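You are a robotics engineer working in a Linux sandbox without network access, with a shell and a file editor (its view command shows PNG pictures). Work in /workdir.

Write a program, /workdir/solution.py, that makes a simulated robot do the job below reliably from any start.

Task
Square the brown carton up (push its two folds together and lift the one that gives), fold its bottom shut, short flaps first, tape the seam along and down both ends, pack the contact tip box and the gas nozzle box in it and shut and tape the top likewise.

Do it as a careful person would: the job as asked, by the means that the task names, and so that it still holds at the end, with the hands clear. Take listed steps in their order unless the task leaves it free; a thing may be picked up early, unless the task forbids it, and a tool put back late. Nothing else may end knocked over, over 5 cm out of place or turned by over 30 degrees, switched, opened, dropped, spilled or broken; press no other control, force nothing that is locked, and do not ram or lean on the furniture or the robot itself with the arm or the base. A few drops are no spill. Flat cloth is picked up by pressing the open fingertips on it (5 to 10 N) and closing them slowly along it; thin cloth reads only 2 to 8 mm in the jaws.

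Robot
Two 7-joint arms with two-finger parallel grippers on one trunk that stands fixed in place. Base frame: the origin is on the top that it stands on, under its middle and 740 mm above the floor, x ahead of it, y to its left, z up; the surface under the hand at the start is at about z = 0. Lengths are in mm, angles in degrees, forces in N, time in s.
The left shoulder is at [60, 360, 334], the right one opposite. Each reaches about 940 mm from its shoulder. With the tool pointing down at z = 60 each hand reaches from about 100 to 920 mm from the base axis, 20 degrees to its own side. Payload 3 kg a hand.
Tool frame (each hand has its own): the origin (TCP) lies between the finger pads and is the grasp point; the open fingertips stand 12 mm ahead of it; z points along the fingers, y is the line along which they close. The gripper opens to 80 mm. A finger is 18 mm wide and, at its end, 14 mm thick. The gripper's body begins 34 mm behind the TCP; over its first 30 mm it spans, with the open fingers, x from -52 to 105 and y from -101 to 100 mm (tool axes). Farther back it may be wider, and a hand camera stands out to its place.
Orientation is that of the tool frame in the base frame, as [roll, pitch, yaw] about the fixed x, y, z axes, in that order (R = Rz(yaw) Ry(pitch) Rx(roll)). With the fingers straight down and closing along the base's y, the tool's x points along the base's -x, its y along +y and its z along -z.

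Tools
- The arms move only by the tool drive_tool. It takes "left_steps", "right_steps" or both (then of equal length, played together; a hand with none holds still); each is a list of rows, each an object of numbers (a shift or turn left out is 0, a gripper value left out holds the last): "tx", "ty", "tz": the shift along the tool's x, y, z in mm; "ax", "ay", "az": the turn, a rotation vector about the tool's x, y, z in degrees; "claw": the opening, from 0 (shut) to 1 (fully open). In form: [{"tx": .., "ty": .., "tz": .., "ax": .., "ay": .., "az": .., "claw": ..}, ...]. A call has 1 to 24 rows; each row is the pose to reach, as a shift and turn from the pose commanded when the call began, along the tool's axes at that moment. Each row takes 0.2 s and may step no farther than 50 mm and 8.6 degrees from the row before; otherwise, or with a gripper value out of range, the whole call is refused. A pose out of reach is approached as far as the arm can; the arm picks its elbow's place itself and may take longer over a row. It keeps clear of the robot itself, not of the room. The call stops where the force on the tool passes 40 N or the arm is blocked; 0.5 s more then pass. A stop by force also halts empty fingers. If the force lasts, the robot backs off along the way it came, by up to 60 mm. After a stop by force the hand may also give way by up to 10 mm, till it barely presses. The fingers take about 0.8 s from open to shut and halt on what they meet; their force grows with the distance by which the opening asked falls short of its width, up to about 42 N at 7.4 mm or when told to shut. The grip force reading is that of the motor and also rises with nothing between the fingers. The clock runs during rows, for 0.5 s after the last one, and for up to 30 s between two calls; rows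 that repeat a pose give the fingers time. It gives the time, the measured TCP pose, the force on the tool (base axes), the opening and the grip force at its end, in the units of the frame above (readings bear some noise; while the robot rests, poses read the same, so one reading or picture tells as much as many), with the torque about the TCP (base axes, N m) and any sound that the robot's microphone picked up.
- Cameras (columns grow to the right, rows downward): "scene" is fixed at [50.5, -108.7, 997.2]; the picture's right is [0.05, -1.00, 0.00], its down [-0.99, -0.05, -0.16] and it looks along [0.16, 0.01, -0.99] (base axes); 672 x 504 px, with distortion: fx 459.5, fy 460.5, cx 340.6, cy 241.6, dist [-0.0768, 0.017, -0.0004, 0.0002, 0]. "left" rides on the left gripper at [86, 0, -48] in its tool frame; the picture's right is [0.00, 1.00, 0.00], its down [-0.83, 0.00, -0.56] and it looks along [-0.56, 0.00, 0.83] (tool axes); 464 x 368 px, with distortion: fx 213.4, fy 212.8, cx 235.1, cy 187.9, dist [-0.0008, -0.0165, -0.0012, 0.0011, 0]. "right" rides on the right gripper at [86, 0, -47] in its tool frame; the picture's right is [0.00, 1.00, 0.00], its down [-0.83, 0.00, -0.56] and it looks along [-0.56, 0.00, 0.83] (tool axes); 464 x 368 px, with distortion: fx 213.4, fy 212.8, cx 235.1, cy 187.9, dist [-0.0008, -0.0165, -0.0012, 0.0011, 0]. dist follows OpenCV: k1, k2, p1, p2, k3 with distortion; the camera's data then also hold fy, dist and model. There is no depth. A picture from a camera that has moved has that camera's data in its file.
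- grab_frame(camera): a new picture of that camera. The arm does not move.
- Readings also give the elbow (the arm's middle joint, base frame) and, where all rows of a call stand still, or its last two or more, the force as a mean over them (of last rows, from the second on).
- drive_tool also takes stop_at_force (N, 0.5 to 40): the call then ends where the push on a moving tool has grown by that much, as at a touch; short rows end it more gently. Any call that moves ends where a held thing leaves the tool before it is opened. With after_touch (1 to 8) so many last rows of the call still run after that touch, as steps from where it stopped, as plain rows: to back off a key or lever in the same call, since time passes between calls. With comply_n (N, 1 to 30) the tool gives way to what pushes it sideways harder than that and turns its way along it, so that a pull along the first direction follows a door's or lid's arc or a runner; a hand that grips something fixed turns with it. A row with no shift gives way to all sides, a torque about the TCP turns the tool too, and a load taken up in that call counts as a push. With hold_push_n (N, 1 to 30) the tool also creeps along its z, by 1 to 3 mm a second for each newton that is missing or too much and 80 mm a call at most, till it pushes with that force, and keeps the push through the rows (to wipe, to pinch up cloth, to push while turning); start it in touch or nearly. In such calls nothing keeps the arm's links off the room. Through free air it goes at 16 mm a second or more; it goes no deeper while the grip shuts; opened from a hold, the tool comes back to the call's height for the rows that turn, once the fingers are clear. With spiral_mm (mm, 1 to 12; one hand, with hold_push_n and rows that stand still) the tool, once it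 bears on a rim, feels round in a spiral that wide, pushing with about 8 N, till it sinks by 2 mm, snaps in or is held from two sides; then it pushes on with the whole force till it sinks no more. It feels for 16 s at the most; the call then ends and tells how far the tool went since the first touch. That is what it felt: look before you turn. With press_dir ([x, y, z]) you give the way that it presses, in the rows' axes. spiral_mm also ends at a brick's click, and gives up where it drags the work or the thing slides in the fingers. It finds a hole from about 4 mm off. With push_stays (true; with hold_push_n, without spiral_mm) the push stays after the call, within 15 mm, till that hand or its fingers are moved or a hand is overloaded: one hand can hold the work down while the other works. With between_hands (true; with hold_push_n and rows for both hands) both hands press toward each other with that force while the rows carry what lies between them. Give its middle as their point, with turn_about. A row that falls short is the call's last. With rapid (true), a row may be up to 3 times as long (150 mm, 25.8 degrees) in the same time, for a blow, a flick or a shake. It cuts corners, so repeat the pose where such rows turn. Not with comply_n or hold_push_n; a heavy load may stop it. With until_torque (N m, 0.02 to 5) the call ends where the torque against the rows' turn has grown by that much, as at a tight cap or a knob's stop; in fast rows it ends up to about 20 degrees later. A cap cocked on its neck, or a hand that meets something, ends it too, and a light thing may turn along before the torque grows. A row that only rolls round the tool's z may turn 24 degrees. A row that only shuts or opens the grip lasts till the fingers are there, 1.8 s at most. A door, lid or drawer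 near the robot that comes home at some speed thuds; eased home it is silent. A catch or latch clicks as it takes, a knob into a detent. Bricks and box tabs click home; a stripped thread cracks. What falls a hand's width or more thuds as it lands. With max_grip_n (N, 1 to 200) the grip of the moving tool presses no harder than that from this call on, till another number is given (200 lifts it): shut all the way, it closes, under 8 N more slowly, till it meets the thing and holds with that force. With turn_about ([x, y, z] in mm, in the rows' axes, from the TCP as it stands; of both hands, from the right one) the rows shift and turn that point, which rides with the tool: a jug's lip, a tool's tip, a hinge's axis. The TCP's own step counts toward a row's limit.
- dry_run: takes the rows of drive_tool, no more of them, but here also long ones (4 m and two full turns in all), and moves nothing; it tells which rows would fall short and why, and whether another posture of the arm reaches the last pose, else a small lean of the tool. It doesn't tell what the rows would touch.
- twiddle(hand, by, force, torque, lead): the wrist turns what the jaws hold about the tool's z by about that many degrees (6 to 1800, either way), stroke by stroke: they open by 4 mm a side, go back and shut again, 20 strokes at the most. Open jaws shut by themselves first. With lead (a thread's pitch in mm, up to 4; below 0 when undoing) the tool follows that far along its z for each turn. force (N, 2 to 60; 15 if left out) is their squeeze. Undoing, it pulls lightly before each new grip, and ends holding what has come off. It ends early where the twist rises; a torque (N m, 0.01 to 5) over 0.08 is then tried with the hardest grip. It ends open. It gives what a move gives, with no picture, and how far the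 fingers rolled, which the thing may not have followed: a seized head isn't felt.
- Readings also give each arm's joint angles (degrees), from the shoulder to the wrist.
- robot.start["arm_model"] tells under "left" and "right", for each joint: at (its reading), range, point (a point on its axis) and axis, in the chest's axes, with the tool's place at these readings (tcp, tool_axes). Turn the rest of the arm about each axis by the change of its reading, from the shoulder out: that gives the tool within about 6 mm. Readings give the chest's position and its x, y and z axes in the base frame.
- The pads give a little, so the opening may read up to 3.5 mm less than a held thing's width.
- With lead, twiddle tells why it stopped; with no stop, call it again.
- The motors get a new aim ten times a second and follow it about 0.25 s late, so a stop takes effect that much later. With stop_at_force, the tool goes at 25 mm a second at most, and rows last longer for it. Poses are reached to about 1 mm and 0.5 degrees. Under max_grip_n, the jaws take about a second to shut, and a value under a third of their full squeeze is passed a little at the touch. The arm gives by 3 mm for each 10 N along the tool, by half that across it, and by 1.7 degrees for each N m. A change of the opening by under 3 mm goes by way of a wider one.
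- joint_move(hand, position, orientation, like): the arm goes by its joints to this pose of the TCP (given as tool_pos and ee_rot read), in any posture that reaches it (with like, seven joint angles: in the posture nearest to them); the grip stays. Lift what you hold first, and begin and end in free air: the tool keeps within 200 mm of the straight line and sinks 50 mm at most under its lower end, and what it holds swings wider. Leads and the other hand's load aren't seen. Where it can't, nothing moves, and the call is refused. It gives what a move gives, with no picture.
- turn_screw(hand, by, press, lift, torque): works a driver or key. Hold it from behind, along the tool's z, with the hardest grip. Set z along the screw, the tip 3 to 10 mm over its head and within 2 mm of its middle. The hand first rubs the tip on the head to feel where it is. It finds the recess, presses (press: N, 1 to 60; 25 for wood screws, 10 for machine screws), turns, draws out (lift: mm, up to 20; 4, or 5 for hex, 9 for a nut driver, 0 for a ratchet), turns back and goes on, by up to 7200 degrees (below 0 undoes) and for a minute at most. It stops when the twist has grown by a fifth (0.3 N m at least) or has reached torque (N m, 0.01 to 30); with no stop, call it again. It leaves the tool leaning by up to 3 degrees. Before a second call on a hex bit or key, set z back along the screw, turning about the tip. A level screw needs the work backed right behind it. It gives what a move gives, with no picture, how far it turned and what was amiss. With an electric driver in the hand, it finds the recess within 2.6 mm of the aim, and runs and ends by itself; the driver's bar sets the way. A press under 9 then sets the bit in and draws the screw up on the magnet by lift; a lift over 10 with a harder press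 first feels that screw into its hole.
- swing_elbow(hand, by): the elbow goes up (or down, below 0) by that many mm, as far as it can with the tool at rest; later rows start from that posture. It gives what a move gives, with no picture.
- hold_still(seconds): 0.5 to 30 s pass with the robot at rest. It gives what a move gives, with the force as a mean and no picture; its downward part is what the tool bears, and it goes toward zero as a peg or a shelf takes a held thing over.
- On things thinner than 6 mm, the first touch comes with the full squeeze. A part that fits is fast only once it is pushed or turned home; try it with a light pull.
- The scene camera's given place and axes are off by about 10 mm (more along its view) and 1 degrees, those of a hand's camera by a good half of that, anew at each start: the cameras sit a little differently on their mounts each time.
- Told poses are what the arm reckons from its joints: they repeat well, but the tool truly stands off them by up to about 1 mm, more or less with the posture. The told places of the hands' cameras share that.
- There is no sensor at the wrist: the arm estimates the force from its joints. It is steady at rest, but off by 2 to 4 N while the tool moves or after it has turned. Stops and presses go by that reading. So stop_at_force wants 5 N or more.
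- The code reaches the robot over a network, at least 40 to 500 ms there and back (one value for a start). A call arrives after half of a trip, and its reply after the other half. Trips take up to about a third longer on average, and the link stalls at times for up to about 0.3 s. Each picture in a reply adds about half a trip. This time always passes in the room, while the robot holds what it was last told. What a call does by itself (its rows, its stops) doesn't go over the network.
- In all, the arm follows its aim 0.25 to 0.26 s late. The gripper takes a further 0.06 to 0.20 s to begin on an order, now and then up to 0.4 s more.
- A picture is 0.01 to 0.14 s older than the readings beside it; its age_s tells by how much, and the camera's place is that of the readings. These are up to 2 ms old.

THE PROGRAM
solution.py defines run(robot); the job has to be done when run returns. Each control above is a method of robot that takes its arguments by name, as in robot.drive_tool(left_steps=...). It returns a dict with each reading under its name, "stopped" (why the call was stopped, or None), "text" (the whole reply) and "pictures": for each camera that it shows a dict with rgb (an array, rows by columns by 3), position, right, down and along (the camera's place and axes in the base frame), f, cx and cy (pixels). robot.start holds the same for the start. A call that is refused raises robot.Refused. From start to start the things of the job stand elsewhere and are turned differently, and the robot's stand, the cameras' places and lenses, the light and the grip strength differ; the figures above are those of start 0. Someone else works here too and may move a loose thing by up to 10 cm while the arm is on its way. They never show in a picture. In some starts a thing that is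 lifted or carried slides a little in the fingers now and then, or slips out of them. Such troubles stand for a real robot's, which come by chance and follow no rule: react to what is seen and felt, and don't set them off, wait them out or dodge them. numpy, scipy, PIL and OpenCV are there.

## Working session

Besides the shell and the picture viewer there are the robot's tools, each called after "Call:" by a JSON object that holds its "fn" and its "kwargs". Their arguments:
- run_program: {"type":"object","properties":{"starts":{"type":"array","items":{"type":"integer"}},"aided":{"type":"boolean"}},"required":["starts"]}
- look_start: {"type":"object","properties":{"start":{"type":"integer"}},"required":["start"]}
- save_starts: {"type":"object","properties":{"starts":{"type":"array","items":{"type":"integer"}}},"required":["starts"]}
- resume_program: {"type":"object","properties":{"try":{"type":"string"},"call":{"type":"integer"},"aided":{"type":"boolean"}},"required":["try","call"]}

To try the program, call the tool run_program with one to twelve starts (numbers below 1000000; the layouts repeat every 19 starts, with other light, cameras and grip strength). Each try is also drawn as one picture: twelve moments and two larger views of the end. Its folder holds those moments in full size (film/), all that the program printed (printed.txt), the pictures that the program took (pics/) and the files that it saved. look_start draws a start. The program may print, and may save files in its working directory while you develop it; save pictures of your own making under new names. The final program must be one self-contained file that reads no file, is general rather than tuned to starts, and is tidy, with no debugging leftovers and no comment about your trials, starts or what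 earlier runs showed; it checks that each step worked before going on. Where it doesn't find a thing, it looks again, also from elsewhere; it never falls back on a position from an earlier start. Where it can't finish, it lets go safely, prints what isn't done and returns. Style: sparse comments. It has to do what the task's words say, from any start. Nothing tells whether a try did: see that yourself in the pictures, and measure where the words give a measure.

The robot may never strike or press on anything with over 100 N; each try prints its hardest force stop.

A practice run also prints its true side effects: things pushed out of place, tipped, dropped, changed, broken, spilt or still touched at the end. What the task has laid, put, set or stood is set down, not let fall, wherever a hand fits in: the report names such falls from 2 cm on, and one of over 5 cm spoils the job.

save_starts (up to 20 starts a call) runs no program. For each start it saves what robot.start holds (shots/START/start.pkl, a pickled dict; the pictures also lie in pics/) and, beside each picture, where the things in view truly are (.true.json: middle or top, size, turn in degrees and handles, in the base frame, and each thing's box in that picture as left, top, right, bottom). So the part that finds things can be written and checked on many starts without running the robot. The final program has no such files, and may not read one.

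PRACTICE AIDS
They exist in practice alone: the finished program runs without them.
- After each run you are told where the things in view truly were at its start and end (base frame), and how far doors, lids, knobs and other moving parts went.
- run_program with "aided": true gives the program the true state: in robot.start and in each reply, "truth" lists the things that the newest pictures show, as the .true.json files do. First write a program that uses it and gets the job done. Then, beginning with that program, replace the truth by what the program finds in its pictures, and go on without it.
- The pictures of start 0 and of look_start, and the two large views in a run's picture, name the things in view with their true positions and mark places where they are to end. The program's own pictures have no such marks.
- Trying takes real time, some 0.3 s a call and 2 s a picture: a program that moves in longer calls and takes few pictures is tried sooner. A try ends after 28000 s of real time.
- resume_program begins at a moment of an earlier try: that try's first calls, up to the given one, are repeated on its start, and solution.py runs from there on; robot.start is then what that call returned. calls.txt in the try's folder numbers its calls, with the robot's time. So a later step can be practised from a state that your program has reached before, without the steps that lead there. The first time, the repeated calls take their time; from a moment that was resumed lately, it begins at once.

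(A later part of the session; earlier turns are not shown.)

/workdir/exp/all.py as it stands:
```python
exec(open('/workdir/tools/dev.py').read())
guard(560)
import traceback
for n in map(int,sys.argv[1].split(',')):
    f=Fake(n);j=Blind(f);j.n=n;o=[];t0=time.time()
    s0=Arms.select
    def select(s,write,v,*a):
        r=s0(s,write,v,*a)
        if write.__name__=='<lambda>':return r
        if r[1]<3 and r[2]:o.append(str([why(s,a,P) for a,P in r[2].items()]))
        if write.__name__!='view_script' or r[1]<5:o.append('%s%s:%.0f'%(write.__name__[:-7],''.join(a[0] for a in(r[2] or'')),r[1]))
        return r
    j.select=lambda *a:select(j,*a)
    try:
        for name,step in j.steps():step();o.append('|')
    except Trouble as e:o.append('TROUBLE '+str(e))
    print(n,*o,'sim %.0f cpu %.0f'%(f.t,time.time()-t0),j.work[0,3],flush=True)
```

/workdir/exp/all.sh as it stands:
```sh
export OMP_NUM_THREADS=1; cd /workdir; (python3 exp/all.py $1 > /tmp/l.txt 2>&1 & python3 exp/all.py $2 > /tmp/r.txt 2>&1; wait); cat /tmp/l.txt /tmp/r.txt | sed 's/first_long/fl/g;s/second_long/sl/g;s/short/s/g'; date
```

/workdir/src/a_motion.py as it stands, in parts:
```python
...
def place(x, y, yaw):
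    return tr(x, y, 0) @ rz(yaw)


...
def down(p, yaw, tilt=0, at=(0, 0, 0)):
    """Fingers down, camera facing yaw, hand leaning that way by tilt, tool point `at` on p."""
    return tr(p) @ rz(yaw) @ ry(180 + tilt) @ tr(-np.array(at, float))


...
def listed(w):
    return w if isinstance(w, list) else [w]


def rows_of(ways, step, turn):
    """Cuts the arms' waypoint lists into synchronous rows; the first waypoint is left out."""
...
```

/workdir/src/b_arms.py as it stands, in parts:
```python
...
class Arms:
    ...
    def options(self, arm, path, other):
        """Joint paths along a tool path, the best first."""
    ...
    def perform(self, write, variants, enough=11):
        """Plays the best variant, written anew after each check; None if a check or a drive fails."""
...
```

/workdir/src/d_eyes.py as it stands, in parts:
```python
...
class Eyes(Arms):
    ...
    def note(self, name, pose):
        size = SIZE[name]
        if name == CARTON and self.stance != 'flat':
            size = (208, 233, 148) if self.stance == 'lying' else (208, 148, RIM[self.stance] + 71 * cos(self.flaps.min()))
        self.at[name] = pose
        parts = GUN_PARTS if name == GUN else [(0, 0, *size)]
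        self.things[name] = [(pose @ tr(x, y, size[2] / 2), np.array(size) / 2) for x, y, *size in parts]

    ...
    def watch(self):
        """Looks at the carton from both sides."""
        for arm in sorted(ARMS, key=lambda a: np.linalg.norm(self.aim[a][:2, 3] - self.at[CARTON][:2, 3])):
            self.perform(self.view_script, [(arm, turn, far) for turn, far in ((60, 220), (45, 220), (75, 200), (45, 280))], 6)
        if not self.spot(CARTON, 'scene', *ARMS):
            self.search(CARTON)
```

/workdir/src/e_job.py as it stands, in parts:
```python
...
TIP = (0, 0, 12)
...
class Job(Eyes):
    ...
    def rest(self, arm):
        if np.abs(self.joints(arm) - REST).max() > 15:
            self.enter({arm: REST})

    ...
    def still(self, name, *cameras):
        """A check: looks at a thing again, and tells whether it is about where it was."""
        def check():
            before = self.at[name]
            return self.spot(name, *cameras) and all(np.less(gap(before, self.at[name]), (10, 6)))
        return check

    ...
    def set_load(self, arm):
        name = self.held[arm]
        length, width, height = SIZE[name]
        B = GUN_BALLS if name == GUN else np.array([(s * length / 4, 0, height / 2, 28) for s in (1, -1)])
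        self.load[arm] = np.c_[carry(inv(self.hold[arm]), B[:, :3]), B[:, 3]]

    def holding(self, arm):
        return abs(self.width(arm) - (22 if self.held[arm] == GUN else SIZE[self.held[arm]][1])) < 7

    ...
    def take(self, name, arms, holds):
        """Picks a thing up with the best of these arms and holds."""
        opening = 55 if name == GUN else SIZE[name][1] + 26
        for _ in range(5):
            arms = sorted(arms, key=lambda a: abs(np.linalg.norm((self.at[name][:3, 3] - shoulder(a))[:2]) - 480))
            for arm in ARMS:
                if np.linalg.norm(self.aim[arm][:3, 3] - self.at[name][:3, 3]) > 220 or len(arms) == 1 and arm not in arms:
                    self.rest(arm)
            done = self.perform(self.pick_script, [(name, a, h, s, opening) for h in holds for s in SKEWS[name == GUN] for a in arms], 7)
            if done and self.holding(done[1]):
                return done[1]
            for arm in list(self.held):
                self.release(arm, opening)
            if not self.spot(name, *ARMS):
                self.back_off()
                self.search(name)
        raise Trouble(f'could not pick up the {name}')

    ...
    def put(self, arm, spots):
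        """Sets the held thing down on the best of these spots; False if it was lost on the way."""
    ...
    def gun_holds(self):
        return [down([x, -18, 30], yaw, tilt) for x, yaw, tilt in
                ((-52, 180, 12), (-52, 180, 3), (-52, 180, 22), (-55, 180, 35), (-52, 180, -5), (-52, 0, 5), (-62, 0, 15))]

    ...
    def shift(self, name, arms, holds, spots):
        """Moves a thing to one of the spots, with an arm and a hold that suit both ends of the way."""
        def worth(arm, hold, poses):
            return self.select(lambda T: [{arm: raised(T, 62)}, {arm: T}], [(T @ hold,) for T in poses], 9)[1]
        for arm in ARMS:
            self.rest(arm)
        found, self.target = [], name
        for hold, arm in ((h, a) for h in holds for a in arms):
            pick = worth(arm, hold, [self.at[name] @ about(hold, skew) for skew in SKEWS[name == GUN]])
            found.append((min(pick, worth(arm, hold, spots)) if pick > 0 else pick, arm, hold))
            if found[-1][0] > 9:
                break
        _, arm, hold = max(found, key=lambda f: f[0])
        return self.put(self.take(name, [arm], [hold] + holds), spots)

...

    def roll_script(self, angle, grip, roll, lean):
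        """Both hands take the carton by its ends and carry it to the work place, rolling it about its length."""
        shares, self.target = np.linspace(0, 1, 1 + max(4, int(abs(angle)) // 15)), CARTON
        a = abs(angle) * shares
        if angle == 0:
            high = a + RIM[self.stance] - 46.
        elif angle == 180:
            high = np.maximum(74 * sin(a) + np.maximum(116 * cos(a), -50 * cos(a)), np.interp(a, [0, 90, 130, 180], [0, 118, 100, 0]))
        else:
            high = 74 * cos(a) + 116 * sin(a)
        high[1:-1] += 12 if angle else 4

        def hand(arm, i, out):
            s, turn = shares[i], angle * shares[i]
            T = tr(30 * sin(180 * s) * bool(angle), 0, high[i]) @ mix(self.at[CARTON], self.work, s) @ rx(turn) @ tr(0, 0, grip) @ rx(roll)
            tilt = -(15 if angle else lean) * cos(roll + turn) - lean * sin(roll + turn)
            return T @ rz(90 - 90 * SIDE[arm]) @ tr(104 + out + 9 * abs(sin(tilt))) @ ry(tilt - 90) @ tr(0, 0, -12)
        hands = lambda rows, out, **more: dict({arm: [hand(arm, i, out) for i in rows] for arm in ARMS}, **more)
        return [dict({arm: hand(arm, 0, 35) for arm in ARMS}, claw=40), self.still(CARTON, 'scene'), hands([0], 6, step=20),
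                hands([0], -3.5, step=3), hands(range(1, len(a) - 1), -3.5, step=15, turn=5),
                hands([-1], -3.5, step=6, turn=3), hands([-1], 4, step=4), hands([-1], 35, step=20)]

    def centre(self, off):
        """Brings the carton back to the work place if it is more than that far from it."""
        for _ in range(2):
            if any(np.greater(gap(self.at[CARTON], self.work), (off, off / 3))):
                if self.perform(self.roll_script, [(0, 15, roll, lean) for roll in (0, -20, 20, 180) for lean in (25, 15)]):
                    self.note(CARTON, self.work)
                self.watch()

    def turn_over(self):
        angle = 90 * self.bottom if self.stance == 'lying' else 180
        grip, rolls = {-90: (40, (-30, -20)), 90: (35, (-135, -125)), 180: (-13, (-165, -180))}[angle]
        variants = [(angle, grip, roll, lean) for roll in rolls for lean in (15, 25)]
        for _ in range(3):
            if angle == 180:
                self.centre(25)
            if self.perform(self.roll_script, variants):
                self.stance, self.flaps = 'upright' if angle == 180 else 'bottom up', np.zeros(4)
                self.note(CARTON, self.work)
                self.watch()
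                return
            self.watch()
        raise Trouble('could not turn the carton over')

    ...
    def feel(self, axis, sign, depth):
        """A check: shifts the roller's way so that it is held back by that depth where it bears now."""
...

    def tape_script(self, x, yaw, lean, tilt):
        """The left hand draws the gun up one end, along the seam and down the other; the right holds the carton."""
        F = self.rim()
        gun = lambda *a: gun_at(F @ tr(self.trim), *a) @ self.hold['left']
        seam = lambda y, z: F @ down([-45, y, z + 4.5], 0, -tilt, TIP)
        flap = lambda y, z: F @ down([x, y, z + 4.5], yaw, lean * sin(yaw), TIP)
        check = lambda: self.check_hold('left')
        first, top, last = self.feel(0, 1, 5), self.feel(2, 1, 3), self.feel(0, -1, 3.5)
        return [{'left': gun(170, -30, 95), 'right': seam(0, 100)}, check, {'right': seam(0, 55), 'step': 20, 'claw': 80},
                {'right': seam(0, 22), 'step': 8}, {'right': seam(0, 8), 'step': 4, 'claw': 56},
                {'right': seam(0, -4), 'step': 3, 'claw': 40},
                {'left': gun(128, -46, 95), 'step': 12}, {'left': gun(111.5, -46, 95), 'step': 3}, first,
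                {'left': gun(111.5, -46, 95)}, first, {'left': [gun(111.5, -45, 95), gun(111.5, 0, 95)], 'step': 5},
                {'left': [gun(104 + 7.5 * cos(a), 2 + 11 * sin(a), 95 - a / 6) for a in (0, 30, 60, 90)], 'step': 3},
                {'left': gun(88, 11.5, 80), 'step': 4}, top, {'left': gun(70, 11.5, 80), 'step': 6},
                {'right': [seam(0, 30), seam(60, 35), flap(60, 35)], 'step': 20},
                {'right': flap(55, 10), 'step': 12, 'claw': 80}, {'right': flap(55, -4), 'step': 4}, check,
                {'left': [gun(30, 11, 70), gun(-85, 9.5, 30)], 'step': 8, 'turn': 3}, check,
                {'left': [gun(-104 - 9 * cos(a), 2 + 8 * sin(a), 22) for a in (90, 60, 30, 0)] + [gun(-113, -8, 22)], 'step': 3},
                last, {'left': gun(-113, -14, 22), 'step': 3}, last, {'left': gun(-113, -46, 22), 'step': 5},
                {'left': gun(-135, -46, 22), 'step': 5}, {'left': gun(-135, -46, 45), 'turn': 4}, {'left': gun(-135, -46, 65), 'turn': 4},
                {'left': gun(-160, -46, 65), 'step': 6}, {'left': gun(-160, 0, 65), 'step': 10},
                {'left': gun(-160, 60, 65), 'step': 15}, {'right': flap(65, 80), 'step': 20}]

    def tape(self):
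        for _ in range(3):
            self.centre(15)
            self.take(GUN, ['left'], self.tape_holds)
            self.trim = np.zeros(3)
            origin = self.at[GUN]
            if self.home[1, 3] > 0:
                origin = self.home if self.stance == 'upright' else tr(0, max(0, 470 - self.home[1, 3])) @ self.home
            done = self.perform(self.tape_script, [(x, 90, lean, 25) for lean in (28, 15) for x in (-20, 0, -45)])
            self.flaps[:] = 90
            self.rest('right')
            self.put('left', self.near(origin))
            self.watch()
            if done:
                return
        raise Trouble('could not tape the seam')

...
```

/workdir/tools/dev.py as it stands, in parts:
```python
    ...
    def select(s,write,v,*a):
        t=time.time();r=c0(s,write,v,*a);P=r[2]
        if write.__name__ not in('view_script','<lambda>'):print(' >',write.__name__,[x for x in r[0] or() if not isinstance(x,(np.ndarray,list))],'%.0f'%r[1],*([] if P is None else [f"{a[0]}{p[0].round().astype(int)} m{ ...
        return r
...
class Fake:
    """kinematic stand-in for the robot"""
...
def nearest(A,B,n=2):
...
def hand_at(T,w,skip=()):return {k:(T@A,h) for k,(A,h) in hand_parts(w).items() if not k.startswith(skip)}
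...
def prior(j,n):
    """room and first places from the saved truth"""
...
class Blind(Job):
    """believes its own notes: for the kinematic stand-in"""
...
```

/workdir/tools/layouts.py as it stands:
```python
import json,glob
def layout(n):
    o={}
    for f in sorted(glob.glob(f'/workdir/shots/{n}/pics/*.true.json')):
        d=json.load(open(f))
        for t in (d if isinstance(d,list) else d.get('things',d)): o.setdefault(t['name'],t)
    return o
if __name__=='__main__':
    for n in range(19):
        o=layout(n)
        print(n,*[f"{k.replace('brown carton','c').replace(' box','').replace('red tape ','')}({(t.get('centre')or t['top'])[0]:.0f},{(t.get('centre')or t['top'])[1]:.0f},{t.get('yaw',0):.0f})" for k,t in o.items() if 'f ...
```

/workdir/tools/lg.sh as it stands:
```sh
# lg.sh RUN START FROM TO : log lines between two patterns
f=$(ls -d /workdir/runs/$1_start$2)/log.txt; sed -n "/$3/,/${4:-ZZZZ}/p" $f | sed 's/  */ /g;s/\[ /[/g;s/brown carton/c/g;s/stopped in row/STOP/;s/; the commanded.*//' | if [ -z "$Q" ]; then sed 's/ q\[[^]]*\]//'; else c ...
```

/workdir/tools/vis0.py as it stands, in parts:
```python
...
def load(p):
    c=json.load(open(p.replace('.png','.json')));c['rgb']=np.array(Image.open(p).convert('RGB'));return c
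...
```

```bash
cd /workdir; grep -h ===== runs/042_start1/log.txt | cut -c6- | tr '\n' ';'; echo; bash tools/lg.sh 042 1 "tape the bottom" | head -62
```

```text
 find the things 0 17:54:55; bring the tape gun over 0 17:54:55; make room 0 17:54:55; square the carton 35 17:55:49; stand it bottom up 131 17:57:56; fold the bottom 164 17:58:39; tape the bottom 270 18:01:03; stand it upright 419 18:05:38;
===== tape the bottom 270 18:01:03
 > pick_script ['red tape gun', 'left', 55] 10 l[-18 7 -14 162 147 -18 -170] m11 c26 0.2s
281 l p[534 401 400] lag[0.3 -0.1 0.4] 0.1d F[0 -3 0] w55 
 see red tape gun [181. 512.] 177.0 right wall=90
 see red tape gun [181. 512.] 177.0 right wall=90
 > pick_script ['red tape gun', 'left', 55] 8 l[68 81 -84 164 80 88 -98] m7 c30 0.1s
292 l p[175 533 91] lag[0.2 0.3 0.1] 0.2d F[1 -1 2] w55 
 see red tape gun [181. 512.] 177.0 right wall=90
303 l p[241 532 61] lag[0.2 -0.2 0.2] 0.3d F[-1 -1 2] w55 
305 l p[234 527 30] lag[0. 0.1 -0.2] 0.4d F[-1 -2 2] w55 
307 l p[234 527 30] lag[0.1 0. 0.1] 0.3d F[-1 -3 3] w24 
308 l p[234 527 50] lag[0.1 -0.3 -0.2] 0.5d F[0 -2 -3] w22 
309 l p[234 527 92] lag[0. -0.3 0.3] 0.2d F[-1 0 -3] w22 
 > tape_script [-20, 90, 28, 25] 15 l[-11 -6 12 139 6 124 -182] m27 c59 r[73 -16 -11 152 24 24 -50] m16 c51 0.3s
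 gun slip [-1.7 -0.3 -15. ] -16 deg
323 r p[273 64 232] lag[0. -0.4 0. ] 0.2d F[-2 0 -2] w80 
324 r p[273 64 202] lag[0.5 -0.9 2.7] 0.3d F[0 2 4] w80 
326 r p[274 64 189] lag[0.9 -0.4 3.4] 0.6d F[1 1 7] w55 
327 r p[273 64 178] lag[0.6 0. 4.7] 0.2d F[0 1 13] w41 
329 l p[265 291 306] lag[0. -0.1 0.2] 0.3d F[-1 -2 -5] w22 
330 l p[265 276 306] lag[-0.3 1.1 -0. ] 1.1d F[-1 1 -5] w22 
331 l p[265 276 306] lag[-0.3 1.3 -0. ] 1.1d F[-1 1 -5] w22 
334 l p[266 275 352] lag[0.3 0.9 -0. ] 1.0d F[-3 0 -4] w22 
339 l p[268 216 372] lag[0.2 0.1 0.6] 0.2d F[-1 -3 -5] w22 heard:rip
340 l p[269 200 372] lag[0.1 0.3 2.6] 0.6d F[-1 -1 8] w22 
342 l p[270 183 372] lag[0.2 0.4 2.8] 0.5d F[-2 0 10] w22 heard:rip
346 r p[206 91 213] lag[0.8 -0.5 0.6] 0.1d F[-1 1 -3] w40 
347 r p[210 92 187] lag[-0.3 -0.4 0. ] 0.2d F[0 1 -2] w80 
349 r p[211 92 179] lag[-0. -0.3 5.5] 0.2d F[-1 -5 11] w80 
 gun slip [-0.5 -0.6 -0.7] -0 deg
358 l p[281 -122 296] lag[-0.5 0.3 0.7] 0.8d F[-2 0 2] w23 
 gun slip [13.9 2.7 17.1] 17 deg
366 l p[286 -182 264] lag[-0.7 -1.8 2.8] 0.7d F[-1 -12 10] w23 
367 l p[287 -181 259] lag[0.1 -3.2 3.1] 0.8d F[1 -15 9] w24 
369 l p[287 -178 226] lag[-0.1 -2.2 2.7] 1.1d F[-2 -11 8] w27 
370 l p[288 -198 224] lag[0.5 0.1 0.5] 0.6d F[-1 -3 -2] w26 heard:snap
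372 l p[285 -141 286] lag[-0.3 0.5 0.3] 0.2d F[-1 -2 -4] w26 
374 l p[283 -75 319] lag[-0.1 0.3 0.5] 0.2d F[-1 -4 -5] w25 
375 l p[284 -100 319] lag[-0. 0.4 0.5] 0.1d F[-2 -1 -1] w25 
377 l p[284 -100 364] lag[-0.3 0.6 -0.4] 0.1d F[-2 -2 -4] w25 
378 l p[284 -100 425] lag[0.4 0.5 0.5] 0.1d F[0 -3 -2] w25 
380 r p[200 91 258] lag[-0.5 -0.3 0.4] 0.2d F[-1 -1 -3] w80 
 > put_script ['left'] 8 l[18 24 -77 156 -148 -25 76] m8 c17 0.6s
REFUSED joint_move left [43. 9. -89. 149. -139. -25. 90.] it found no way there; nothing moved
REFUSED joint_move left [43. 9. -89. 149. -139. -25. 90.] it found no way there; nothing moved
 gun slip [-3.5 -1.3 -21.7] -16 deg
403 l p[174 552 54] lag[0.8 0.2 0.1] 0.4d F[0 -2 -2] w22 
405 l p[173 552 36] lag[0.4 0. 1.1] 0.8d F[0 1 2] w22 
406 l p[173 552 35] lag[0.4 0.2 0.2] 0.3d F[1 2 0] w46 
408 l p[199 545 90] lag[-0.8 0.4 -1.2] 0.4d F[0 1 -1] w46 
409 l p[199 545 90] lag[-0.8 0.3 -1.2] 0.4d F[-1 1 -1] w80 
416 r p[533 -402 400] lag[-0.5 -0.3 -0.1] 0.1d F[0 2 0] w80 
 see c bottom up [258.8 127.8] 101.9 [89.8 89.8 90.1 90.1] left wall=90 right wall=90
===== stand it upright 419 18:05:38
 > roll_script [] -99 0.6s
Traceback (most recent call last):
 File "<string>", line 188, in trial
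 File "/workdir/src/e_job.py", line 342, in turn_over
 self.centre(25)
 ~~~~~~~~~~~^^^^
 File "/workdir/src/e_job.py", line 332, in centre
 if self.perform(self.roll_script, [(0, 15, roll, lean) for roll in (0, -20, 20, 180) for lean in (25, 15)]):
```

```bash
cd /workdir; for s in 13 7 2; do echo "--- $s"; bash tools/lg.sh 042 $s "tape_script" "put_script" | awk '/tape_script/{n++} n==1' | grep -v "^ *File\|^ *\^\|^ *~" | tail -n +2 | tail -22; done
```

```text
--- 13
 gun slip [1. -0.2 -0.6] -0 deg
334 r p[300 71 232] lag[0. -0.1 -0.2] 0.2d F[1 -1 0] w80 
336 r p[300 71 202] lag[0.3 -0.2 2.7] 0.2d F[1 -1 4] w80 
337 r p[300 71 189] lag[0.2 0.1 4. ] 0.4d F[1 -2 10] w55 
339 r p[301 71 178] lag[0.7 -0.1 5.1] 0.3d F[2 -3 14] w39 
340 l p[291 298 306] lag[-0.7 0.3 0.7] 0.1d F[0 4 -5] w22 
342 l p[292 282 305] lag[-0.3 0.7 -0.1] 1.2d F[2 6 -4] w22 
343 l p[292 282 305] lag[-0.3 1. -0.1] 1.2d F[2 6 -4] w22 
345 l p[292 281 351] lag[-0.7 0.4 -0.3] 1.3d F[2 4 -6] w22 
350 l p[295 223 370] lag[-0. 0.1 -0.5] 0.2d F[1 3 -5] w22 
352 l p[296 207 372] lag[0.2 0.1 3.2] 0.5d F[0 3 8] w22 heard:rip
353 l p[296 188 372] lag[0.1 -0.2 2.8] 0.5d F[0 3 7] w22 heard:rip
358 r p[233 99 213] lag[-0.4 0.4 0.5] 0.2d F[0 0 -1] w40 
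359 r p[238 98 187] lag[-0.2 -0. 0.1] 0.3d F[-1 -1 0] w80 
361 r p[238 98 178] lag[-0.1 -0.3 5.4] 0.2d F[0 -4 13] w80 
 gun slip [0.1 -0.3 -0.2] -0 deg
370 l p[309 -114 298] lag[0.2 1.3 2.4] 3.2d F[-1 6 4] w40 
 > put_script ['left'] 14 l[72 64 -82 152 71 65 -80] m22 c68 0.0s
--- 7
362 l p[288 299 306] lag[-0.2 -0. 0. ] 0.2d F[1 2 -3] w22 
364 l p[289 283 305] lag[0.1 0.6 -0.5] 1.4d F[1 6 -4] w22 
365 l p[289 283 305] lag[0.3 0.6 -0.2] 1.3d F[1 5 -4] w22 
368 l p[289 283 351] lag[-0.3 0.7 -0.4] 1.3d F[-1 3 -4] w22 
373 l p[292 225 371] lag[-0.1 0.4 0.1] 0.2d F[0 1 -5] w22 heard:rip
375 l p[293 209 372] lag[0.4 0.2 3. ] 0.4d F[1 2 9] w22 heard:rip
376 l p[295 190 372] lag[0.7 0. 3.1] 0.5d F[2 3 9] w22 heard:rip
381 r p[232 99 212] lag[0.1 0.2 0. ] 0.3d F[2 -5 -1] w40 
382 r p[237 100 187] lag[0.1 0.4 0.2] 0.3d F[4 -4 -2] w80 
384 r p[237 100 179] lag[-0.4 0.1 6. ] 0.3d F[4 -9 13] w80 
 gun slip [0.1 -0.8 -0.9] -0 deg
394 FAIL l p[309 -98 300] lag[0. 0. 0.] 0.0d F[1 5 2] w38 STOP 17 (right hand): the force on the tool passed its limit at 40 N (the readings ar
REFUSED joint_move right [59. -24. 31. 135. -38. 63. -18.] it found no way there; nothing moved
Traceback (most recent call last):
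<run_path>.Trouble: the right arm ran into something
--- 2
 gun slip [0.1 -0.6 -0. ] -0 deg
411 r p[281 61 232] lag[-0. 0.2 0. ] 0.0d F[3 -2 1] w80 
412 r p[281 61 202] lag[0.3 -0.2 2.2] 0.1d F[4 -1 5] w80 
414 r p[281 61 188] lag[0.5 -0.1 3.1] 0.2d F[2 -1 11] w55 
415 r p[281 60 178] lag[0.4 -0.5 4.6] 0.3d F[4 -5 15] w40 
417 l p[269 288 305] lag[0.5 0.1 -0.1] 0.4d F[4 6 -2] w22 
419 l p[270 272 305] lag[-0.2 0.9 -0.1] 1.1d F[3 8 -1] w22 
420 l p[270 271 306] lag[0.1 0.7 0.2] 1.3d F[3 9 -1] w22 
422 l p[270 271 352] lag[0.3 0.3 0.3] 1.2d F[3 9 -1] w22 
428 l p[273 212 371] lag[0. -0.3 -0. ] 0.4d F[4 6 -1] w22 
429 l p[274 196 372] lag[0.4 -0.2 2.9] 0.8d F[4 7 10] w22 heard:rip
431 l p[276 179 372] lag[0.5 0.6 3.1] 0.8d F[4 8 11] w22 heard:rip
435 r p[214 88 212] lag[-0.1 0.3 -0.3] 0.2d F[0 -1 2] w40 
437 r p[218 88 187] lag[-0.2 0.1 -0.4] 0.2d F[0 0 4] w80 
438 r p[219 87 178] lag[0.1 -0.2 5.1] 0.1d F[0 -3 19] w80 
 gun slip [0.1 -0.9 -0.3] -0 deg
448 l p[293 -123 298] lag[-0.1 2.6 2.4] 3.3d F[4 9 7] w40 
 > put_script ['left'] 14 l[-2 34 24 110 -31 61 -20] m58 c37 0.0s
```

```bash
cd /workdir; python3 - <<'E'
s=open('src/e_job.py').read()
def rep(a,b,n=1):
    global s
    assert a in s,a
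    s=s.replace(a,b,n)
a=s.index("                {'right': [seam(0, 30), seam(60, 35)");b=s.index("    def tape(self)")
s=s[:a]+'''                {'right': [seam(0, 30), flap(y, 35)], 'step': 20},
                {'right': flap(y, 10), 'step': 12, 'claw': 80}, {'right': flap(y, -4), 'step': 4}, check,
                {'left': [gun(30, 11, 70), gun(-85, 9.5, 30)], 'step': 8, 'turn': 3}, check,
                {'left': [gun(-104 - 9.5 * cos(a), 2 + 8.5 * sin(a), 22) for a in (90, 60, 30, 0)] + [gun(-113.5, -8, 22)], 'step': 3},
                last, {'left': gun(-113.5, -14, 22), 'step': 3}, last, {'left': gun(-113.5, -46, 22), 'step': 5},
                {'left': gun(-142, -46, 22), 'step': 6}, {'left': gun(-155, 50, 50), 'step': 20}, {'right': flap(y + 10, 80), 'step': 20}]

'''+s[b:]
rep("def tape_script(self, x, yaw, lean, tilt)","def tape_script(self, x, y, yaw, lean, tilt)")
rep("self.feel(0, -1, 3.5)","self.feel(0, -1, 2.8)")
rep("for roll in (0, -20, 20, 180) for lean in (25, 15)]","for lean in (60, 40, 20) for roll in (0, 180)]")
open('src/e_job.py','w').write(s)
E
cat > exp/t1.py <<'E'
exec(open('/workdir/tools/dev.py').read())
import sys
j=Blind(Fake(13));j.n=13;prior(j,13)
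for b in BOXES+(GUN,):del j.things[b]
j.held['left']=GUN;j.flaps[:]=40;j.hold['left']=j.gun_holds()[0];j.set_load('left')
x=int(sys.argv[1])
V=[(62,-90,12),(62,-90,22),(60,-90,32),(66,90,45),(66,-75,25),(66,-105,25)]
if x==300:
  for y,yaw,lean in V:
    H=hand_at(down([0,y,0],yaw,lean*sin(yaw),TIP),80);print(y,yaw,lean,nearest(H,{'gun':(tr(-100,0,150),[250,29,150])},2))
for st in('bottom up','upright'):
  j.stance=st;j.note(CARTON,place(x,110,90))
  for y,yaw,lean in V:
    o=[]
    for hx in(-60,-25,10,50):
        s=j.tape_script(hx,y,yaw,lean,25);way=[s[0]['right']]+sum([listed(q['right']) for q in s[1:] if not callable(q) and 'right' in q],[])
        o.append((round(max(j.options('right',rows_of({'right':way[:1]+way},30,9)['right'],False)[0],default=-99)),round(j.select(j.tape_script,[(hx,y,yaw,lean,25)])[1])))
    print(st[:3],x,y,yaw,lean,*o,flush=True)
for p in((259,128,102),(240,80,80),(330,140,100)):
  for st in('bottom up','upright'):
    j.held={};j.load['left']=[];j.stance=st;j.note(CARTON,place(*p));j.work=place(x-(x==300)*0,110,90);r=j.select(j.roll_script,[(0,15,roll,lean) for lean in(60,40,20) for roll in(0,180)]);print(p,st[:3],r[0],round(r[1]),end=';')
E
export OMP_NUM_THREADS=1; (timeout 300 python3 exp/t1.py 265 > /tmp/l.txt 2>&1 & timeout 300 python3 exp/t1.py 300 > /tmp/r.txt 2>&1; wait); cat /tmp/l.txt /tmp/r.txt
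```

```text
bot 265 62 -90 12 (14, 13) (14, 13) (10, 11) (-3, -3)
bot 265 62 -90 22 (13, 14) (11, 12) (7, 8) (-7, -8)
bot 265 60 -90 32 (6, 7) (5, 6) (5, 5) (-10, -11)
bot 265 66 90 45 (7, 8) (13, 15) (3, 3) (-14, -15)
bot 265 66 -75 25 (14, 14) (14, 12) (6, 7) (-11, -12)
bot 265 66 -105 25 (1, 1) (6, 8) (4, 4) (-7, -7)
upr 265 62 -90 12 (11, 0) (13, 8) (14, 12) (8, 9)
upr 265 62 -90 22 (-5, -5) (0, 0) (7, 8) (3, 4)
upr 265 60 -90 32 (-9, -9) (-12, -13) (-10, -10) (-4, -4)
upr 265 66 90 45 (3, 3) (13, 15) (13, 15) (7, 8)
upr 265 66 -75 25 (1, -1) (1, 1) (2, 3) (5, 6)
upr 265 66 -105 25 (-14, -14) (-12, -13) (-2, -2) (-10, -11)
(259, 128, 102) bot (0, 15, 0, 40) -22;(259, 128, 102) upr None -99;(240, 80, 80) bot (0, 15, 0, 60) 4;(240, 80, 80) upr (0, 15, 0, 60) 10;(330, 140, 100) bot (0, 15, 0, 40) 6;(330, 140, 100) upr (0, 15, 0, 60) 10;62 -90 12 [(-25, 'bump', 'gun'), (-7, 'block', 'gun')]
62 -90 22 [(0, 'bump', 'gun'), (5, 'block', 'gun')]
60 -90 32 [(16, 'block', 'gun'), (23, 'pad-1', 'gun')]
66 90 45 [(9, 'cam', 'gun'), (30, 'stalk', 'gun')]
66 -75 25 [(4, 'bump', 'gun'), (8, 'block', 'gun')]
66 -105 25 [(4, 'bump', 'gun'), (8, 'block', 'gun')]
bot 300 62 -90 12 (14, 15) (14, 10) (14, 4) (11, -2)
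bot 300 62 -90 22 (12, 14) (13, 15) (14, 12) (6, 7)
bot 300 60 -90 32 (6, 7) (2, 3) (7, 9) (3, 4)
bot 300 66 90 45 (14, 16) (14, 16) (10, 12) (-3, -3)
bot 300 66 -75 25 (14, 13) (14, 13) (13, 14) (0, 0)
bot 300 66 -105 25 (1, 1) (6, 7) (7, 8) (-1, -1)
upr 300 62 -90 12 (14, 10) (14, 8) (14, 4) (14, 1)
upr 300 62 -90 22 (4, 5) (5, 6) (6, 6) (7, 8)
upr 300 60 -90 32 (-4, -5) (-7, -9) (-13, -14) (-3, -2)
upr 300 66 90 45 (13, 15) (15, 15) (14, 15) (3, 3)
upr 300 66 -75 25 (0, 0) (3, 4) (8, 9) (12, 13)
upr 300 66 -105 25 (-8, -8) (1, 1) (-1, -1) (-7, -7)
(259, 128, 102) bot (0, 15, 0, 40) -22;(259, 128, 102) upr None -99;(240, 80, 80) bot (0, 15, 0, 60) 9;(240, 80, 80) upr (0, 15, 0, 60) 14;(330, 140, 100) bot (0, 15, 0, 60) 9;(330, 140, 100) upr (0, 15, 0, 60) 15;
```

```bash
cd /workdir; python3 - <<'E'
s=open('src/e_job.py').read()
def rep(a,b,n=1):
    global s
    assert a in s,a
    s=s.replace(a,b,n)
a=s.index("    def roll_script");b=s.index("    def turn_over")
s=s[:a]+'''    def roll_script(self, angle, grip, roll, lean):
        """Both hands take the carton by its ends and carry it to the work place, rolling it about its length."""
        shares, self.target = np.linspace(0, 1, 1 + int(abs(angle)) // 15), CARTON
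        a = abs(angle) * shares
        if angle == 180:
            high = np.maximum(74 * sin(a) + np.maximum(116 * cos(a), -50 * cos(a)), np.interp(a, [0, 90, 130, 180], [0, 118, 100, 0]))
        else:
            high = 74 * cos(a) + 116 * sin(a)
        high[1:-1] += 12

        def hand(arm, i, out):
            s, turn = shares[i], angle * shares[i]
            T = tr(30 * sin(180 * s), 0, high[i]) @ mix(self.at[CARTON], self.work, s) @ rx(turn) @ tr(0, 0, grip) @ rx(roll)
            tilt = -15 * cos(roll + turn) - lean * sin(roll + turn)
            return T @ rz(90 - 90 * SIDE[arm]) @ tr(104 + out + 9 * abs(sin(tilt))) @ ry(tilt - 90) @ tr(0, 0, -12)
        hands = lambda rows, out, **more: dict({arm: [hand(arm, i, out) for i in rows] for arm in ARMS}, **more)
        return [dict({arm: hand(arm, 0, 35) for arm in ARMS}, claw=40), self.still(CARTON, 'scene'), hands([0], 6, step=20),
                hands([0], -3.5, step=3), hands(range(1, len(a) - 1), -3.5, step=15, turn=5),
                hands([-1], -3.5, step=6, turn=3), hands([-1], 4, step=4), hands([-1], 35, step=20)]

    def slide_script(self, arm, x, yaw):
        """Presses on both long flaps and slides the carton back to the work place."""
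        start, self.target = self.at[CARTON], CARTON
        at = lambda T, z: T @ down([x, 0, RIM[self.stance] + z], yaw, 0, TIP)
        via = tr(0, -min(60, 4 * gap(start, self.work)[1])) @ mix(start, self.work, .6)
        return [{arm: at(start, 100), 'claw': 80}, {arm: at(start, 55), 'step': 20}, {arm: at(start, 14), 'step': 8},
                {arm: at(start, -1), 'step': 4}, {arm: [at(via, -1), at(self.work, -1)], 'step': 8, 'turn': 2},
                {arm: [at(self.work, 40), at(self.work, 100)], 'step': 15}]

    def centre(self, off):
        """Brings the carton back to the work place if it is more than that far from it."""
        for _ in range(3):
            if any(np.greater(gap(self.at[CARTON], self.work), (off, off / 3))):
                self.rest('left')
                if self.perform(self.slide_script, [('right', x, yaw) for x in (0, -40, 40) for yaw in (0, 180)]):
                    self.note(CARTON, self.work)
                self.watch()

'''+s[b:]
rep("self.centre(25)","self.centre(15)")
rep("flap = lambda y, z: F @ down([x, y, z + 4.5], yaw, lean * sin(yaw), TIP)","flap = lambda y, z: F @ down([x, y, z + 7], 90, 52, TIP)")
rep("def tape_script(self, x, y, yaw, lean, tilt)","def tape_script(self, x, tilt)")
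s=s.replace("flap(y, ","flap(57, ").replace("flap(y + 10, ","flap(70, ")
rep("[(x, 90, lean, 25) for lean in (28, 15) for x in (-20, 0, -45)]","[(x, tilt) for tilt in (25, 35) for x in (-20, 5, -50)]")
rep("((-52, 180, 12), (-52, 180, 3), (-52, 180, 22), (-55, 180, 35), (-52, 180, -5),","((-45, 180, 12), (-45, 180, 3), (-45, 180, 22), (-47, 180, 35), (-50, 180, -5),")
open('src/e_job.py','w').write(s)
E
cat > /tmp/h.py <<'E'
exec(open('/workdir/tools/dev.py').read())
j=Blind(Fake(13));j.n=13;prior(j,13)
for b in BOXES+(GUN,):del j.things[b]
j.flaps[:]=40
for p in((259,128,102),(240,80,80),(330,140,100),(230,160,70)):
  for st in('bottom up','upright'):
    j.stance=st;j.note(CARTON,place(*p));j.work=place(265,110,90);r=j.select(j.slide_script,[('right', x, yaw) for x in (0, -40, 40) for yaw in (0, 180)]);print(p,st[:3],r[0],round(r[1]),end=';')
G={'roll':(tr(33,7,29),[55,30,25]),'roll2':(tr(33,7,29),[30,55,25]),'knob':(tr(33,7,29),[15,15,29])}
for h in j.gun_holds():print(nearest(hand_at(h,55),G,2))
E
python3 /tmp/h.py; bash exp/all.sh 2,0 1,7
```

```text
(259, 128, 102) bot ('right', 0, 0) 15;(259, 128, 102) upr ('right', 0, 0) 15;(240, 80, 80) bot ('right', 0, 0) 15;(240, 80, 80) upr ('right', 0, 0) 15;(330, 140, 100) bot ('right', 0, 0) 15;(330, 140, 100) upr ('right', 0, 0) 15;(230, 160, 70) bot ('right', -40, 0) 15;(230, 160, 70) upr ('right', 0, 0) 14;[(12, 'pad-1', 'roll'), (15, 'fin-1', 'roll')]
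[(11, 'body', 'roll'), (13, 'fin-1', 'roll')]
[(10, 'pad-1', 'roll'), (17, 'fin-1', 'roll')]
[(11, 'pad-1', 'roll'), (21, 'fin-1', 'roll')]
[(7, 'cam', 'knob'), (9, 'body', 'roll')]
[(9, 'body', 'roll'), (13, 'block', 'roll')]
[(3, 'block', 'roll'), (5, 'block', 'roll2')]
2 | pickr:12 putr:13 | pickl:14 putl:14 pickl:14 putl:15 | dragl:13 squarelr:6 | rolllr:9 | sr:13 sr:16 fllr:16 slr:15 | pickl:14 tapelr:15 putl:14 | rolllr:8 | pickl:10 packl:13 pickl:15 packl:8 | sr:10 sr:15 fllr:14 slr:14 | pickl:16 tapelr:15 putl:16 | pickr:14 putr:11 | sim 831 cpu 36 280.0
0 | pickr:4 put:-99 TROUBLE the arms cannot follow the planned move sim 24 cpu 3 300.0
1 | | pickr:9 putr:11 | dragr:13 squarelr:5 | rolllr:8 | sl:8 sr:14 fllr:15 slr:15 | pickl:7 tapelr:14 putl:7 | rolllr:7 | pickr:12 packr:14 pickl:7 packl:7 | sl:4 sr:15 fllr:13 slr:14 | pickl:8 tapelr:13 putl:7 | | sim 712 cpu 31 273.0
7 | | pickl:9 putl:10 ["right row 4/8 c0 leeway 1 [(41, 'stump', 0), (80, 'gas nozzle box', 17)]"] pickr:1 putr:15 | dragr:14 squarelr:6 | rolllr:11 | sl:11 sr:14 fllr:16 slr:14 | pickl:8 tapelr:16 putl:10 | rolllr:11 | pickl:13 packl:13 pickr:13 packr:15 | sl:8 sr:14 fllr:15 slr:14 | pickl:10 tapelr:16 putl:10 | | sim 710 cpu 26 300.0
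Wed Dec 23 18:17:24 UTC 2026
```

```bash
cd /workdir; python3 - <<'E'
s=open('src/e_job.py').read()
def rep(a,b,n=1):
    global s
    assert a in s,a
    s=s.replace(a,b,n)
rep("return self.put(self.take(name, [arm], [hold] + holds), spots)","return self.put(self.take(name, [arm], [hold]), spots)")
rep("""            if done and self.holding(done[1]):""","""            if done and self.holding(done[1]):""")
open('src/e_job.py','w').write(s)
E
bash exp/all.sh 0 8
```

```text
0 | pickr:3 putr:10 | pickr:15 putr:14 pickl:10 putl:5 | dragl:11 squarelr:6 | rolllr:9 | sr:11 sr:16 fllr:15 slr:15 | pickl:15 tapelr:12 putl:15 | rolllr:6 | pickr:10 pickr:10 pickl:5 pickl:5 packl:13 pickr:15 packr:15 | sr:13 sr:15 fllr:13 slr:14 | pickl:15 tapelr:10 putl:15 | pickr:12 pickr:12 ["right row 3/7 c3 leeway 10 [(3, 'stump', 0), (129, 'table', 0)]"] putr:3 | sim 828 cpu 100 265.0
8 | pickr:4 putr:10 | pickr:15 putr:14 pickr:9 putr:14 | dragl:14 squarelr:6 | rolllr:9 | sr:8 sr:16 fllr:15 slr:14 | pickl:15 tapelr:5 putl:15 | ["left row 29/30 c2 leeway 1 [(2, 'stump', 0), (72, 'table', 0)]", "right row 16/30 c47 leeway 13 [(47, 'table', 0), (92, 'leaflet', 12)]"] rolllr:2 | pickr:14 packr:15 ["right row 5/8 c-16 leeway 7 [(-4, 'brown carton', 12), (92, 'gas nozzle box', 17)]"] pickr:-7 TROUBLE the arms cannot follow the planned move sim 528 cpu 36 250.0
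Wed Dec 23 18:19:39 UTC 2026
```

Call:
{"fn": "run_program", "kwargs": {"starts": [13,2,7,1], "aided": true}}

```text
start 13: the program ran to its end; ended at 736 s after 459 calls; force stops 2, the hardest at 40 N; side effects: tape gun is still touched; picture: runs/043_start13/film.png
truly, at the start (base frame, mm): brown carton middle [291.0, 247.0, 2.0], turned 155.0 degrees; contact tip box middle [359.0, -116.0, 14.0], turned -52.0 degrees; brown carton inside top [308.0, 282.0, 74.0], turned 155.0 degrees; gas nozzle box middle [276.0, 11.0, 18.0], turned 128.0 degrees; red tape gun middle [322.0, 507.0, 29.0], turned 170.0 degrees; brown carton front bottom flap middle [326.0, 320.0, 2.0], turned to 0.0 degrees (shut 90.0, open 0.0); brown carton left bottom flap middle [351.0, 304.0, 8.0], turned to 0.0 degrees (shut 90.0, open 0.0); brown carton left top flap middle [285.0, 164.0, 8.0], turned to 0.0 degrees (shut 90.0, open 0.0); brown carton back bottom flap middle [199.0, 380.0, 11.0], turned to 0.0 degrees (shut 90.0, open 0.0); brown carton left wall middle [318.0, 234.0, 8.0], turned to 2.0 degrees (shut 90.0, open 0.0); brown carton front top flap middle [256.0, 173.0, 2.0], turned to 0.0 degrees (shut 90.0, open 0.0)
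truly, at the end (base frame, mm): brown carton middle [226.0, 109.0, 47.0], turned 91.0 degrees; brown carton left top flap middle [299.0, 44.0, 89.0], turned to 90.0 degrees (shut 90.0, open 0.0); red tape gun middle [300.0, 210.0, 256.0], turned 89.0 degrees; brown carton back top flap middle [334.0, 111.0, 93.0], turned to 90.3 degrees (shut 90.0, open 0.0); brown carton front top flap middle [262.0, 110.0, 93.0], turned to 90.3 degrees (shut 90.0, open 0.0); brown carton left wall middle [299.0, 8.0, 47.0], turned to 89.8 degrees (shut 90.0, open 0.0); brown carton right top flap middle [297.0, 176.0, 89.0], turned to 90.0 degrees (shut 90.0, open 0.0); brown carton back wall middle [370.0, 111.0, 47.0], turned to 90.2 degrees (shut 90.0, open 0.0); brown carton right wall middle [297.0, 212.0, 47.0], turned to 89.8 degrees (shut 90.0, open 0.0)
truly, parts that move: brown carton front bottom flap turns from 90 (shut) to 0 (open) degrees: 0 at the start, -1.4 to 90.3 on the way, 89.7 at the end; brown carton left bottom flap turns from 90 (shut) to 0 (open) degrees: 0 at the start, 0 to 105 on the way, 89.6 at the end; brown carton left top flap turns from 90 (shut) to 0 (open) degrees: 0 at the start, 0 to 105.4 on the way, 90 at the end; brown carton back bottom flap turns from 90 (shut) to 0 (open) degrees: 0 at the start, -0.9 to 90.3 on the way, 89.8 at the end; brown carton left wall turns from 90 (shut) to 0 (open) degrees: 2 at the start, 2 to 133.7 on the way, 89.8 at the end; brown carton front top flap turns from 90 (shut) to 0 (open) degrees: 0 at the start, -0.5 to 90.3 on the way, 90.3 at the end; brown carton back top flap turns from 90 (shut) to 0 (open) degrees: 0 at the start, 0 to 90.3 on the way, 90.3 at the end; brown carton right top flap turns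 from 90 (shut) to 0 (open) degrees: -0 at the start, -0 to 105.1 on the way, 90 at the end
FAILED tape the top Trouble('the right arm ran into something')

start 2: the program did not end by itself; ended at 909 s after 514 calls; force stops 0; side effects: tape gun is still touched; picture: runs/043_start2/film.png
truly, at the start (base frame, mm): contact tip box middle [312.0, 47.0, 14.0], turned 60.0 degrees; brown carton inside top [130.0, -124.0, 74.0], turned -92.0 degrees; gas nozzle box middle [349.0, -90.0, 18.0], turned -96.0 degrees; leaflet middle [572.0, -322.0, 128.0], turned -98.0 degrees; drive roller box middle [695.0, 300.0, 16.0], turned -90.0 degrees; red tape gun middle [134.0, -580.0, 29.0], turned -11.0 degrees; brown carton back top flap middle [246.0, -268.0, 11.0], turned to 0.0 degrees (shut 90.0, open 0.0)
truly, at the end (base frame, mm): brown carton middle [348.0, 110.0, 48.0], turned -90.0 degrees; red tape gun middle [627.0, -334.0, 407.0], turned -83.0 degrees; leaflet middle [572.0, -322.0, 128.0], turned -98.0 degrees; drive roller box middle [695.0, 300.0, 16.0], turned -90.0 degrees
truly, parts that move: brown carton back top flap turns from 90 (shut) to 0 (open) degrees: 0 at the start, -0.8 to 90.3 on the way, 90.3 at the end; brown carton back wall turns from 90 (shut) to 0 (open) degrees: 178 at the start, 46.6 to 178 on the way, 90.2 at the end; brown carton back bottom flap turns from 90 (shut) to 0 (open) degrees: 0 at the start, -1.7 to 90.3 on the way, 89.8 at the end; brown carton front top flap turns from 90 (shut) to 0 (open) degrees: 0 at the start, 0 to 90.3 on the way, 90.3 at the end; brown carton left top flap turns from 90 (shut) to 0 (open) degrees: 0 at the start, -0.3 to 105.2 on the way, 89.9 at the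 end; brown carton left wall turns from 90 (shut) to 0 (open) degrees: 2 at the start, 2 to 133.4 on the way, 89.8 at the end; brown carton front bottom flap turns from 90 (shut) to 0 (open) degrees: 0 at the start, -0.4 to 90.3 on the way, 89.8 at the end; brown carton left bottom flap turns from 90 (shut) to 0 (open) degrees: 0 at the start, 0 to 106.2 on the way, 89.6 at the end

start 7: the program ran to its end; ended at 34 s after 19 calls; force stops 0; side effects: none; picture: runs/043_start7/film.png
truly, at the start (base frame, mm): contact tip box middle [154.0, -220.0, 14.0], turned 167.0 degrees; brown carton inside top [196.0, 168.0, 74.0], turned 21.0 degrees; gas nozzle box middle [101.0, -29.0, 18.0], turned -88.0 degrees; red tape gun middle [246.0, 475.0, 29.0], turned 180.0 degrees; brown carton back top flap middle [283.0, 331.0, 11.0], turned to 0.0 degrees (shut 90.0, open 0.0); brown carton back wall middle [312.0, 255.0, 11.0], turned to 178.0 degrees (shut 90.0, open 0.0); brown carton front top flap middle [152.0, 280.0, 2.0], turned to 0.0 degrees (shut 90.0, open 0.0); brown carton right bottom flap middle [368.0, 194.0, 4.0], turned to -0.0 degrees (shut 90.0, open 0.0); brown carton left top flap middle [126.0, 266.0, 8.0], turned to 0.0 degrees (shut 90.0, open 0.0); brown carton back bottom flap middle [342.0, 180.0, 11.0], turned to 0.0 degrees (shut 90.0, open 0.0); brown carton left wall middle [154.0, 194.0, 8.0], turned to 2.0 degrees (shut 90.0, open 0.0)
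truly, at the end (base frame, mm): contact tip box middle [97.0, -160.0, 14.0], turned 179.0 degrees; brown carton inside top [196.0, 168.0, 74.0], turned 21.0 degrees; gas nozzle box middle [101.0, -29.0, 18.0], turned -88.0 degrees
truly, parts that move: brown carton back top flap turns from 90 (shut) to 0 (open) degrees: 0 at the start, 0 to 0 on the way, 0 at the end; brown carton back wall turns from 90 (shut) to 0 (open) degrees: 178 at the start, 178 to 178 on the way, 178 at the end; brown carton front top flap turns from 90 (shut) to 0 (open) degrees: 0 at the start, 0 to 0 on the way, 0 at the end; brown carton right bottom flap turns from 90 (shut) to 0 (open) degrees: -0 at the start, -0 to -0 on the way, -0 at the end; brown carton left top flap turns from 90 (shut) to 0 (open) degrees: 0 at the start, 0 to 0 on the way, 0 at the end; brown carton back bottom flap turns from 90 (shut) to 0 (open) degrees: 0 at the start, 0 to 0 on the way, 0 at the end; brown carton left wall turns from 90 (shut) to 0 (open) degrees: 2 at the start, 2 to 2 on the way, 2 at the end; brown carton front bottom flap turns from 90 (shut) to 0 (open) degrees: 0 at the start, 0 to 0 on the way, 0 at the end
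FAILED make room Trouble('the arms cannot follow the planned move')

start 1: the program ran to its end; ended at 338 s after 226 calls; force stops 2, the hardest at 40 N; side effects: tape gun is still touched; picture: runs/043_start1/film.png
truly, at the start (base frame, mm): brown carton middle [248.0, 112.0, 2.0], turned 87.0 degrees; contact tip box middle [249.0, -139.0, 14.0], turned 136.0 degrees; brown carton inside top [287.0, 109.0, 74.0], turned 87.0 degrees; gas nozzle box middle [96.0, -111.0, 18.0], turned 31.0 degrees; brown carton back bottom flap middle [336.0, 247.0, 11.0], turned to 0.0 degrees (shut 90.0, open 0.0); brown carton back wall middle [255.0, 251.0, 11.0], turned to 178.0 degrees (shut 90.0, open 0.0); brown carton front bottom flap middle [329.0, 107.0, 2.0], turned to 0.0 degrees (shut 90.0, open 0.0); brown carton left bottom flap middle [323.0, 77.0, 8.0], turned to 0.0 degrees (shut 90.0, open 0.0); brown carton back top flap middle [174.0, 255.0, 11.0], turned to 0.0 degrees (shut 90.0, open 0.0); brown carton left wall middle [246.0, 81.0, 8.0], turned to 2.0 degrees (shut 90.0, open 0.0)
truly, at the end (base frame, mm): brown carton middle [341.0, 112.0, 117.0], turned 93.0 degrees; brown carton inside top [270.0, 108.0, 156.0], turned 93.0 degrees; gas nozzle box middle [96.0, -111.0, 18.0], turned 31.0 degrees; red tape gun middle [268.0, 208.0, 326.0], turned 92.0 degrees; brown carton left bottom flap middle [273.0, 42.0, 159.0], turned to 89.5 degrees (shut 90.0, open 0.0); brown carton back bottom flap middle [234.0, 107.0, 164.0], turned to 87.3 degrees (shut 90.0, open 0.0); brown carton front bottom flap middle [306.0, 110.0, 164.0], turned to 87.6 degrees (shut 90.0, open 0.0); brown carton left wall middle [274.0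, 7.0, 117.0], turned to 89.9 degrees (shut 90.0, open 0.0); brown carton right bottom flap middle [267.0, 175.0, 159.0], turned to 89.5 degrees (shut 90.0, open 0.0); brown carton back wall middle [198.0, 105.0, 117.0], turned to 90.1 degrees (shut 90.0, open 0.0); brown carton right wall middle [265.0, 210.0, 117.0], turned to 89.9 degrees (shut 90.0, open 0.0); brown carton left top flap middle [274.0, 7.0, 39.0], turned to 0.0 degrees (shut 90.0, open 0.0); brown carton back top flap middle [199.0, 105.0, 35.0], turned to 1.3 degrees (shut 90.0, open 0.0); brown carton front top flap middle [341.0, 112.0, 35.0], turned to 0.5 degrees (shut 90.0, open 0.0); brown carton right top flap middle [265.0, 210.0, 39.0], turned to -0.0 degrees (shut 90.0, open 0.0)
truly, parts that move: brown carton back bottom flap turns from 90 (shut) to 0 (open) degrees: 0 at the start, -0.4 to 90.3 on the way, 87.3 at the end; brown carton back wall turns from 90 (shut) to 0 (open) degrees: 178 at the start, 46.3 to 178 on the way, 90.1 at the end; brown carton front bottom flap turns from 90 (shut) to 0 (open) degrees: 0 at the start, -1.4 to 90.3 on the way, 87.6 at the end; brown carton left bottom flap turns from 90 (shut) to 0 (open) degrees: 0 at the start, 0 to 105.8 on the way, 89.5 at the end; brown carton back top flap turns from 90 (shut) to 0 (open) degrees: 0 at the start, 0 to 2.4 on the way, 1.3 at the end; brown carton left wall turns from 90 (shut) to 0 (open) degrees: 2 at the start, 2 to 133.7 on the way, 89.9 at the end; brown carton left top flap turns from 90 (shut) to 0 (open) degrees: 0 at the start, 0 to 0 on the way, 0 at the end; brown carton front top flap turns from 90 (shut) to 0 (open) degrees: 0 at the start, -0.7 to 2 on the way, 0.5 at the end
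FAILED tape the bottom Trouble('the right arm ran into something')
```

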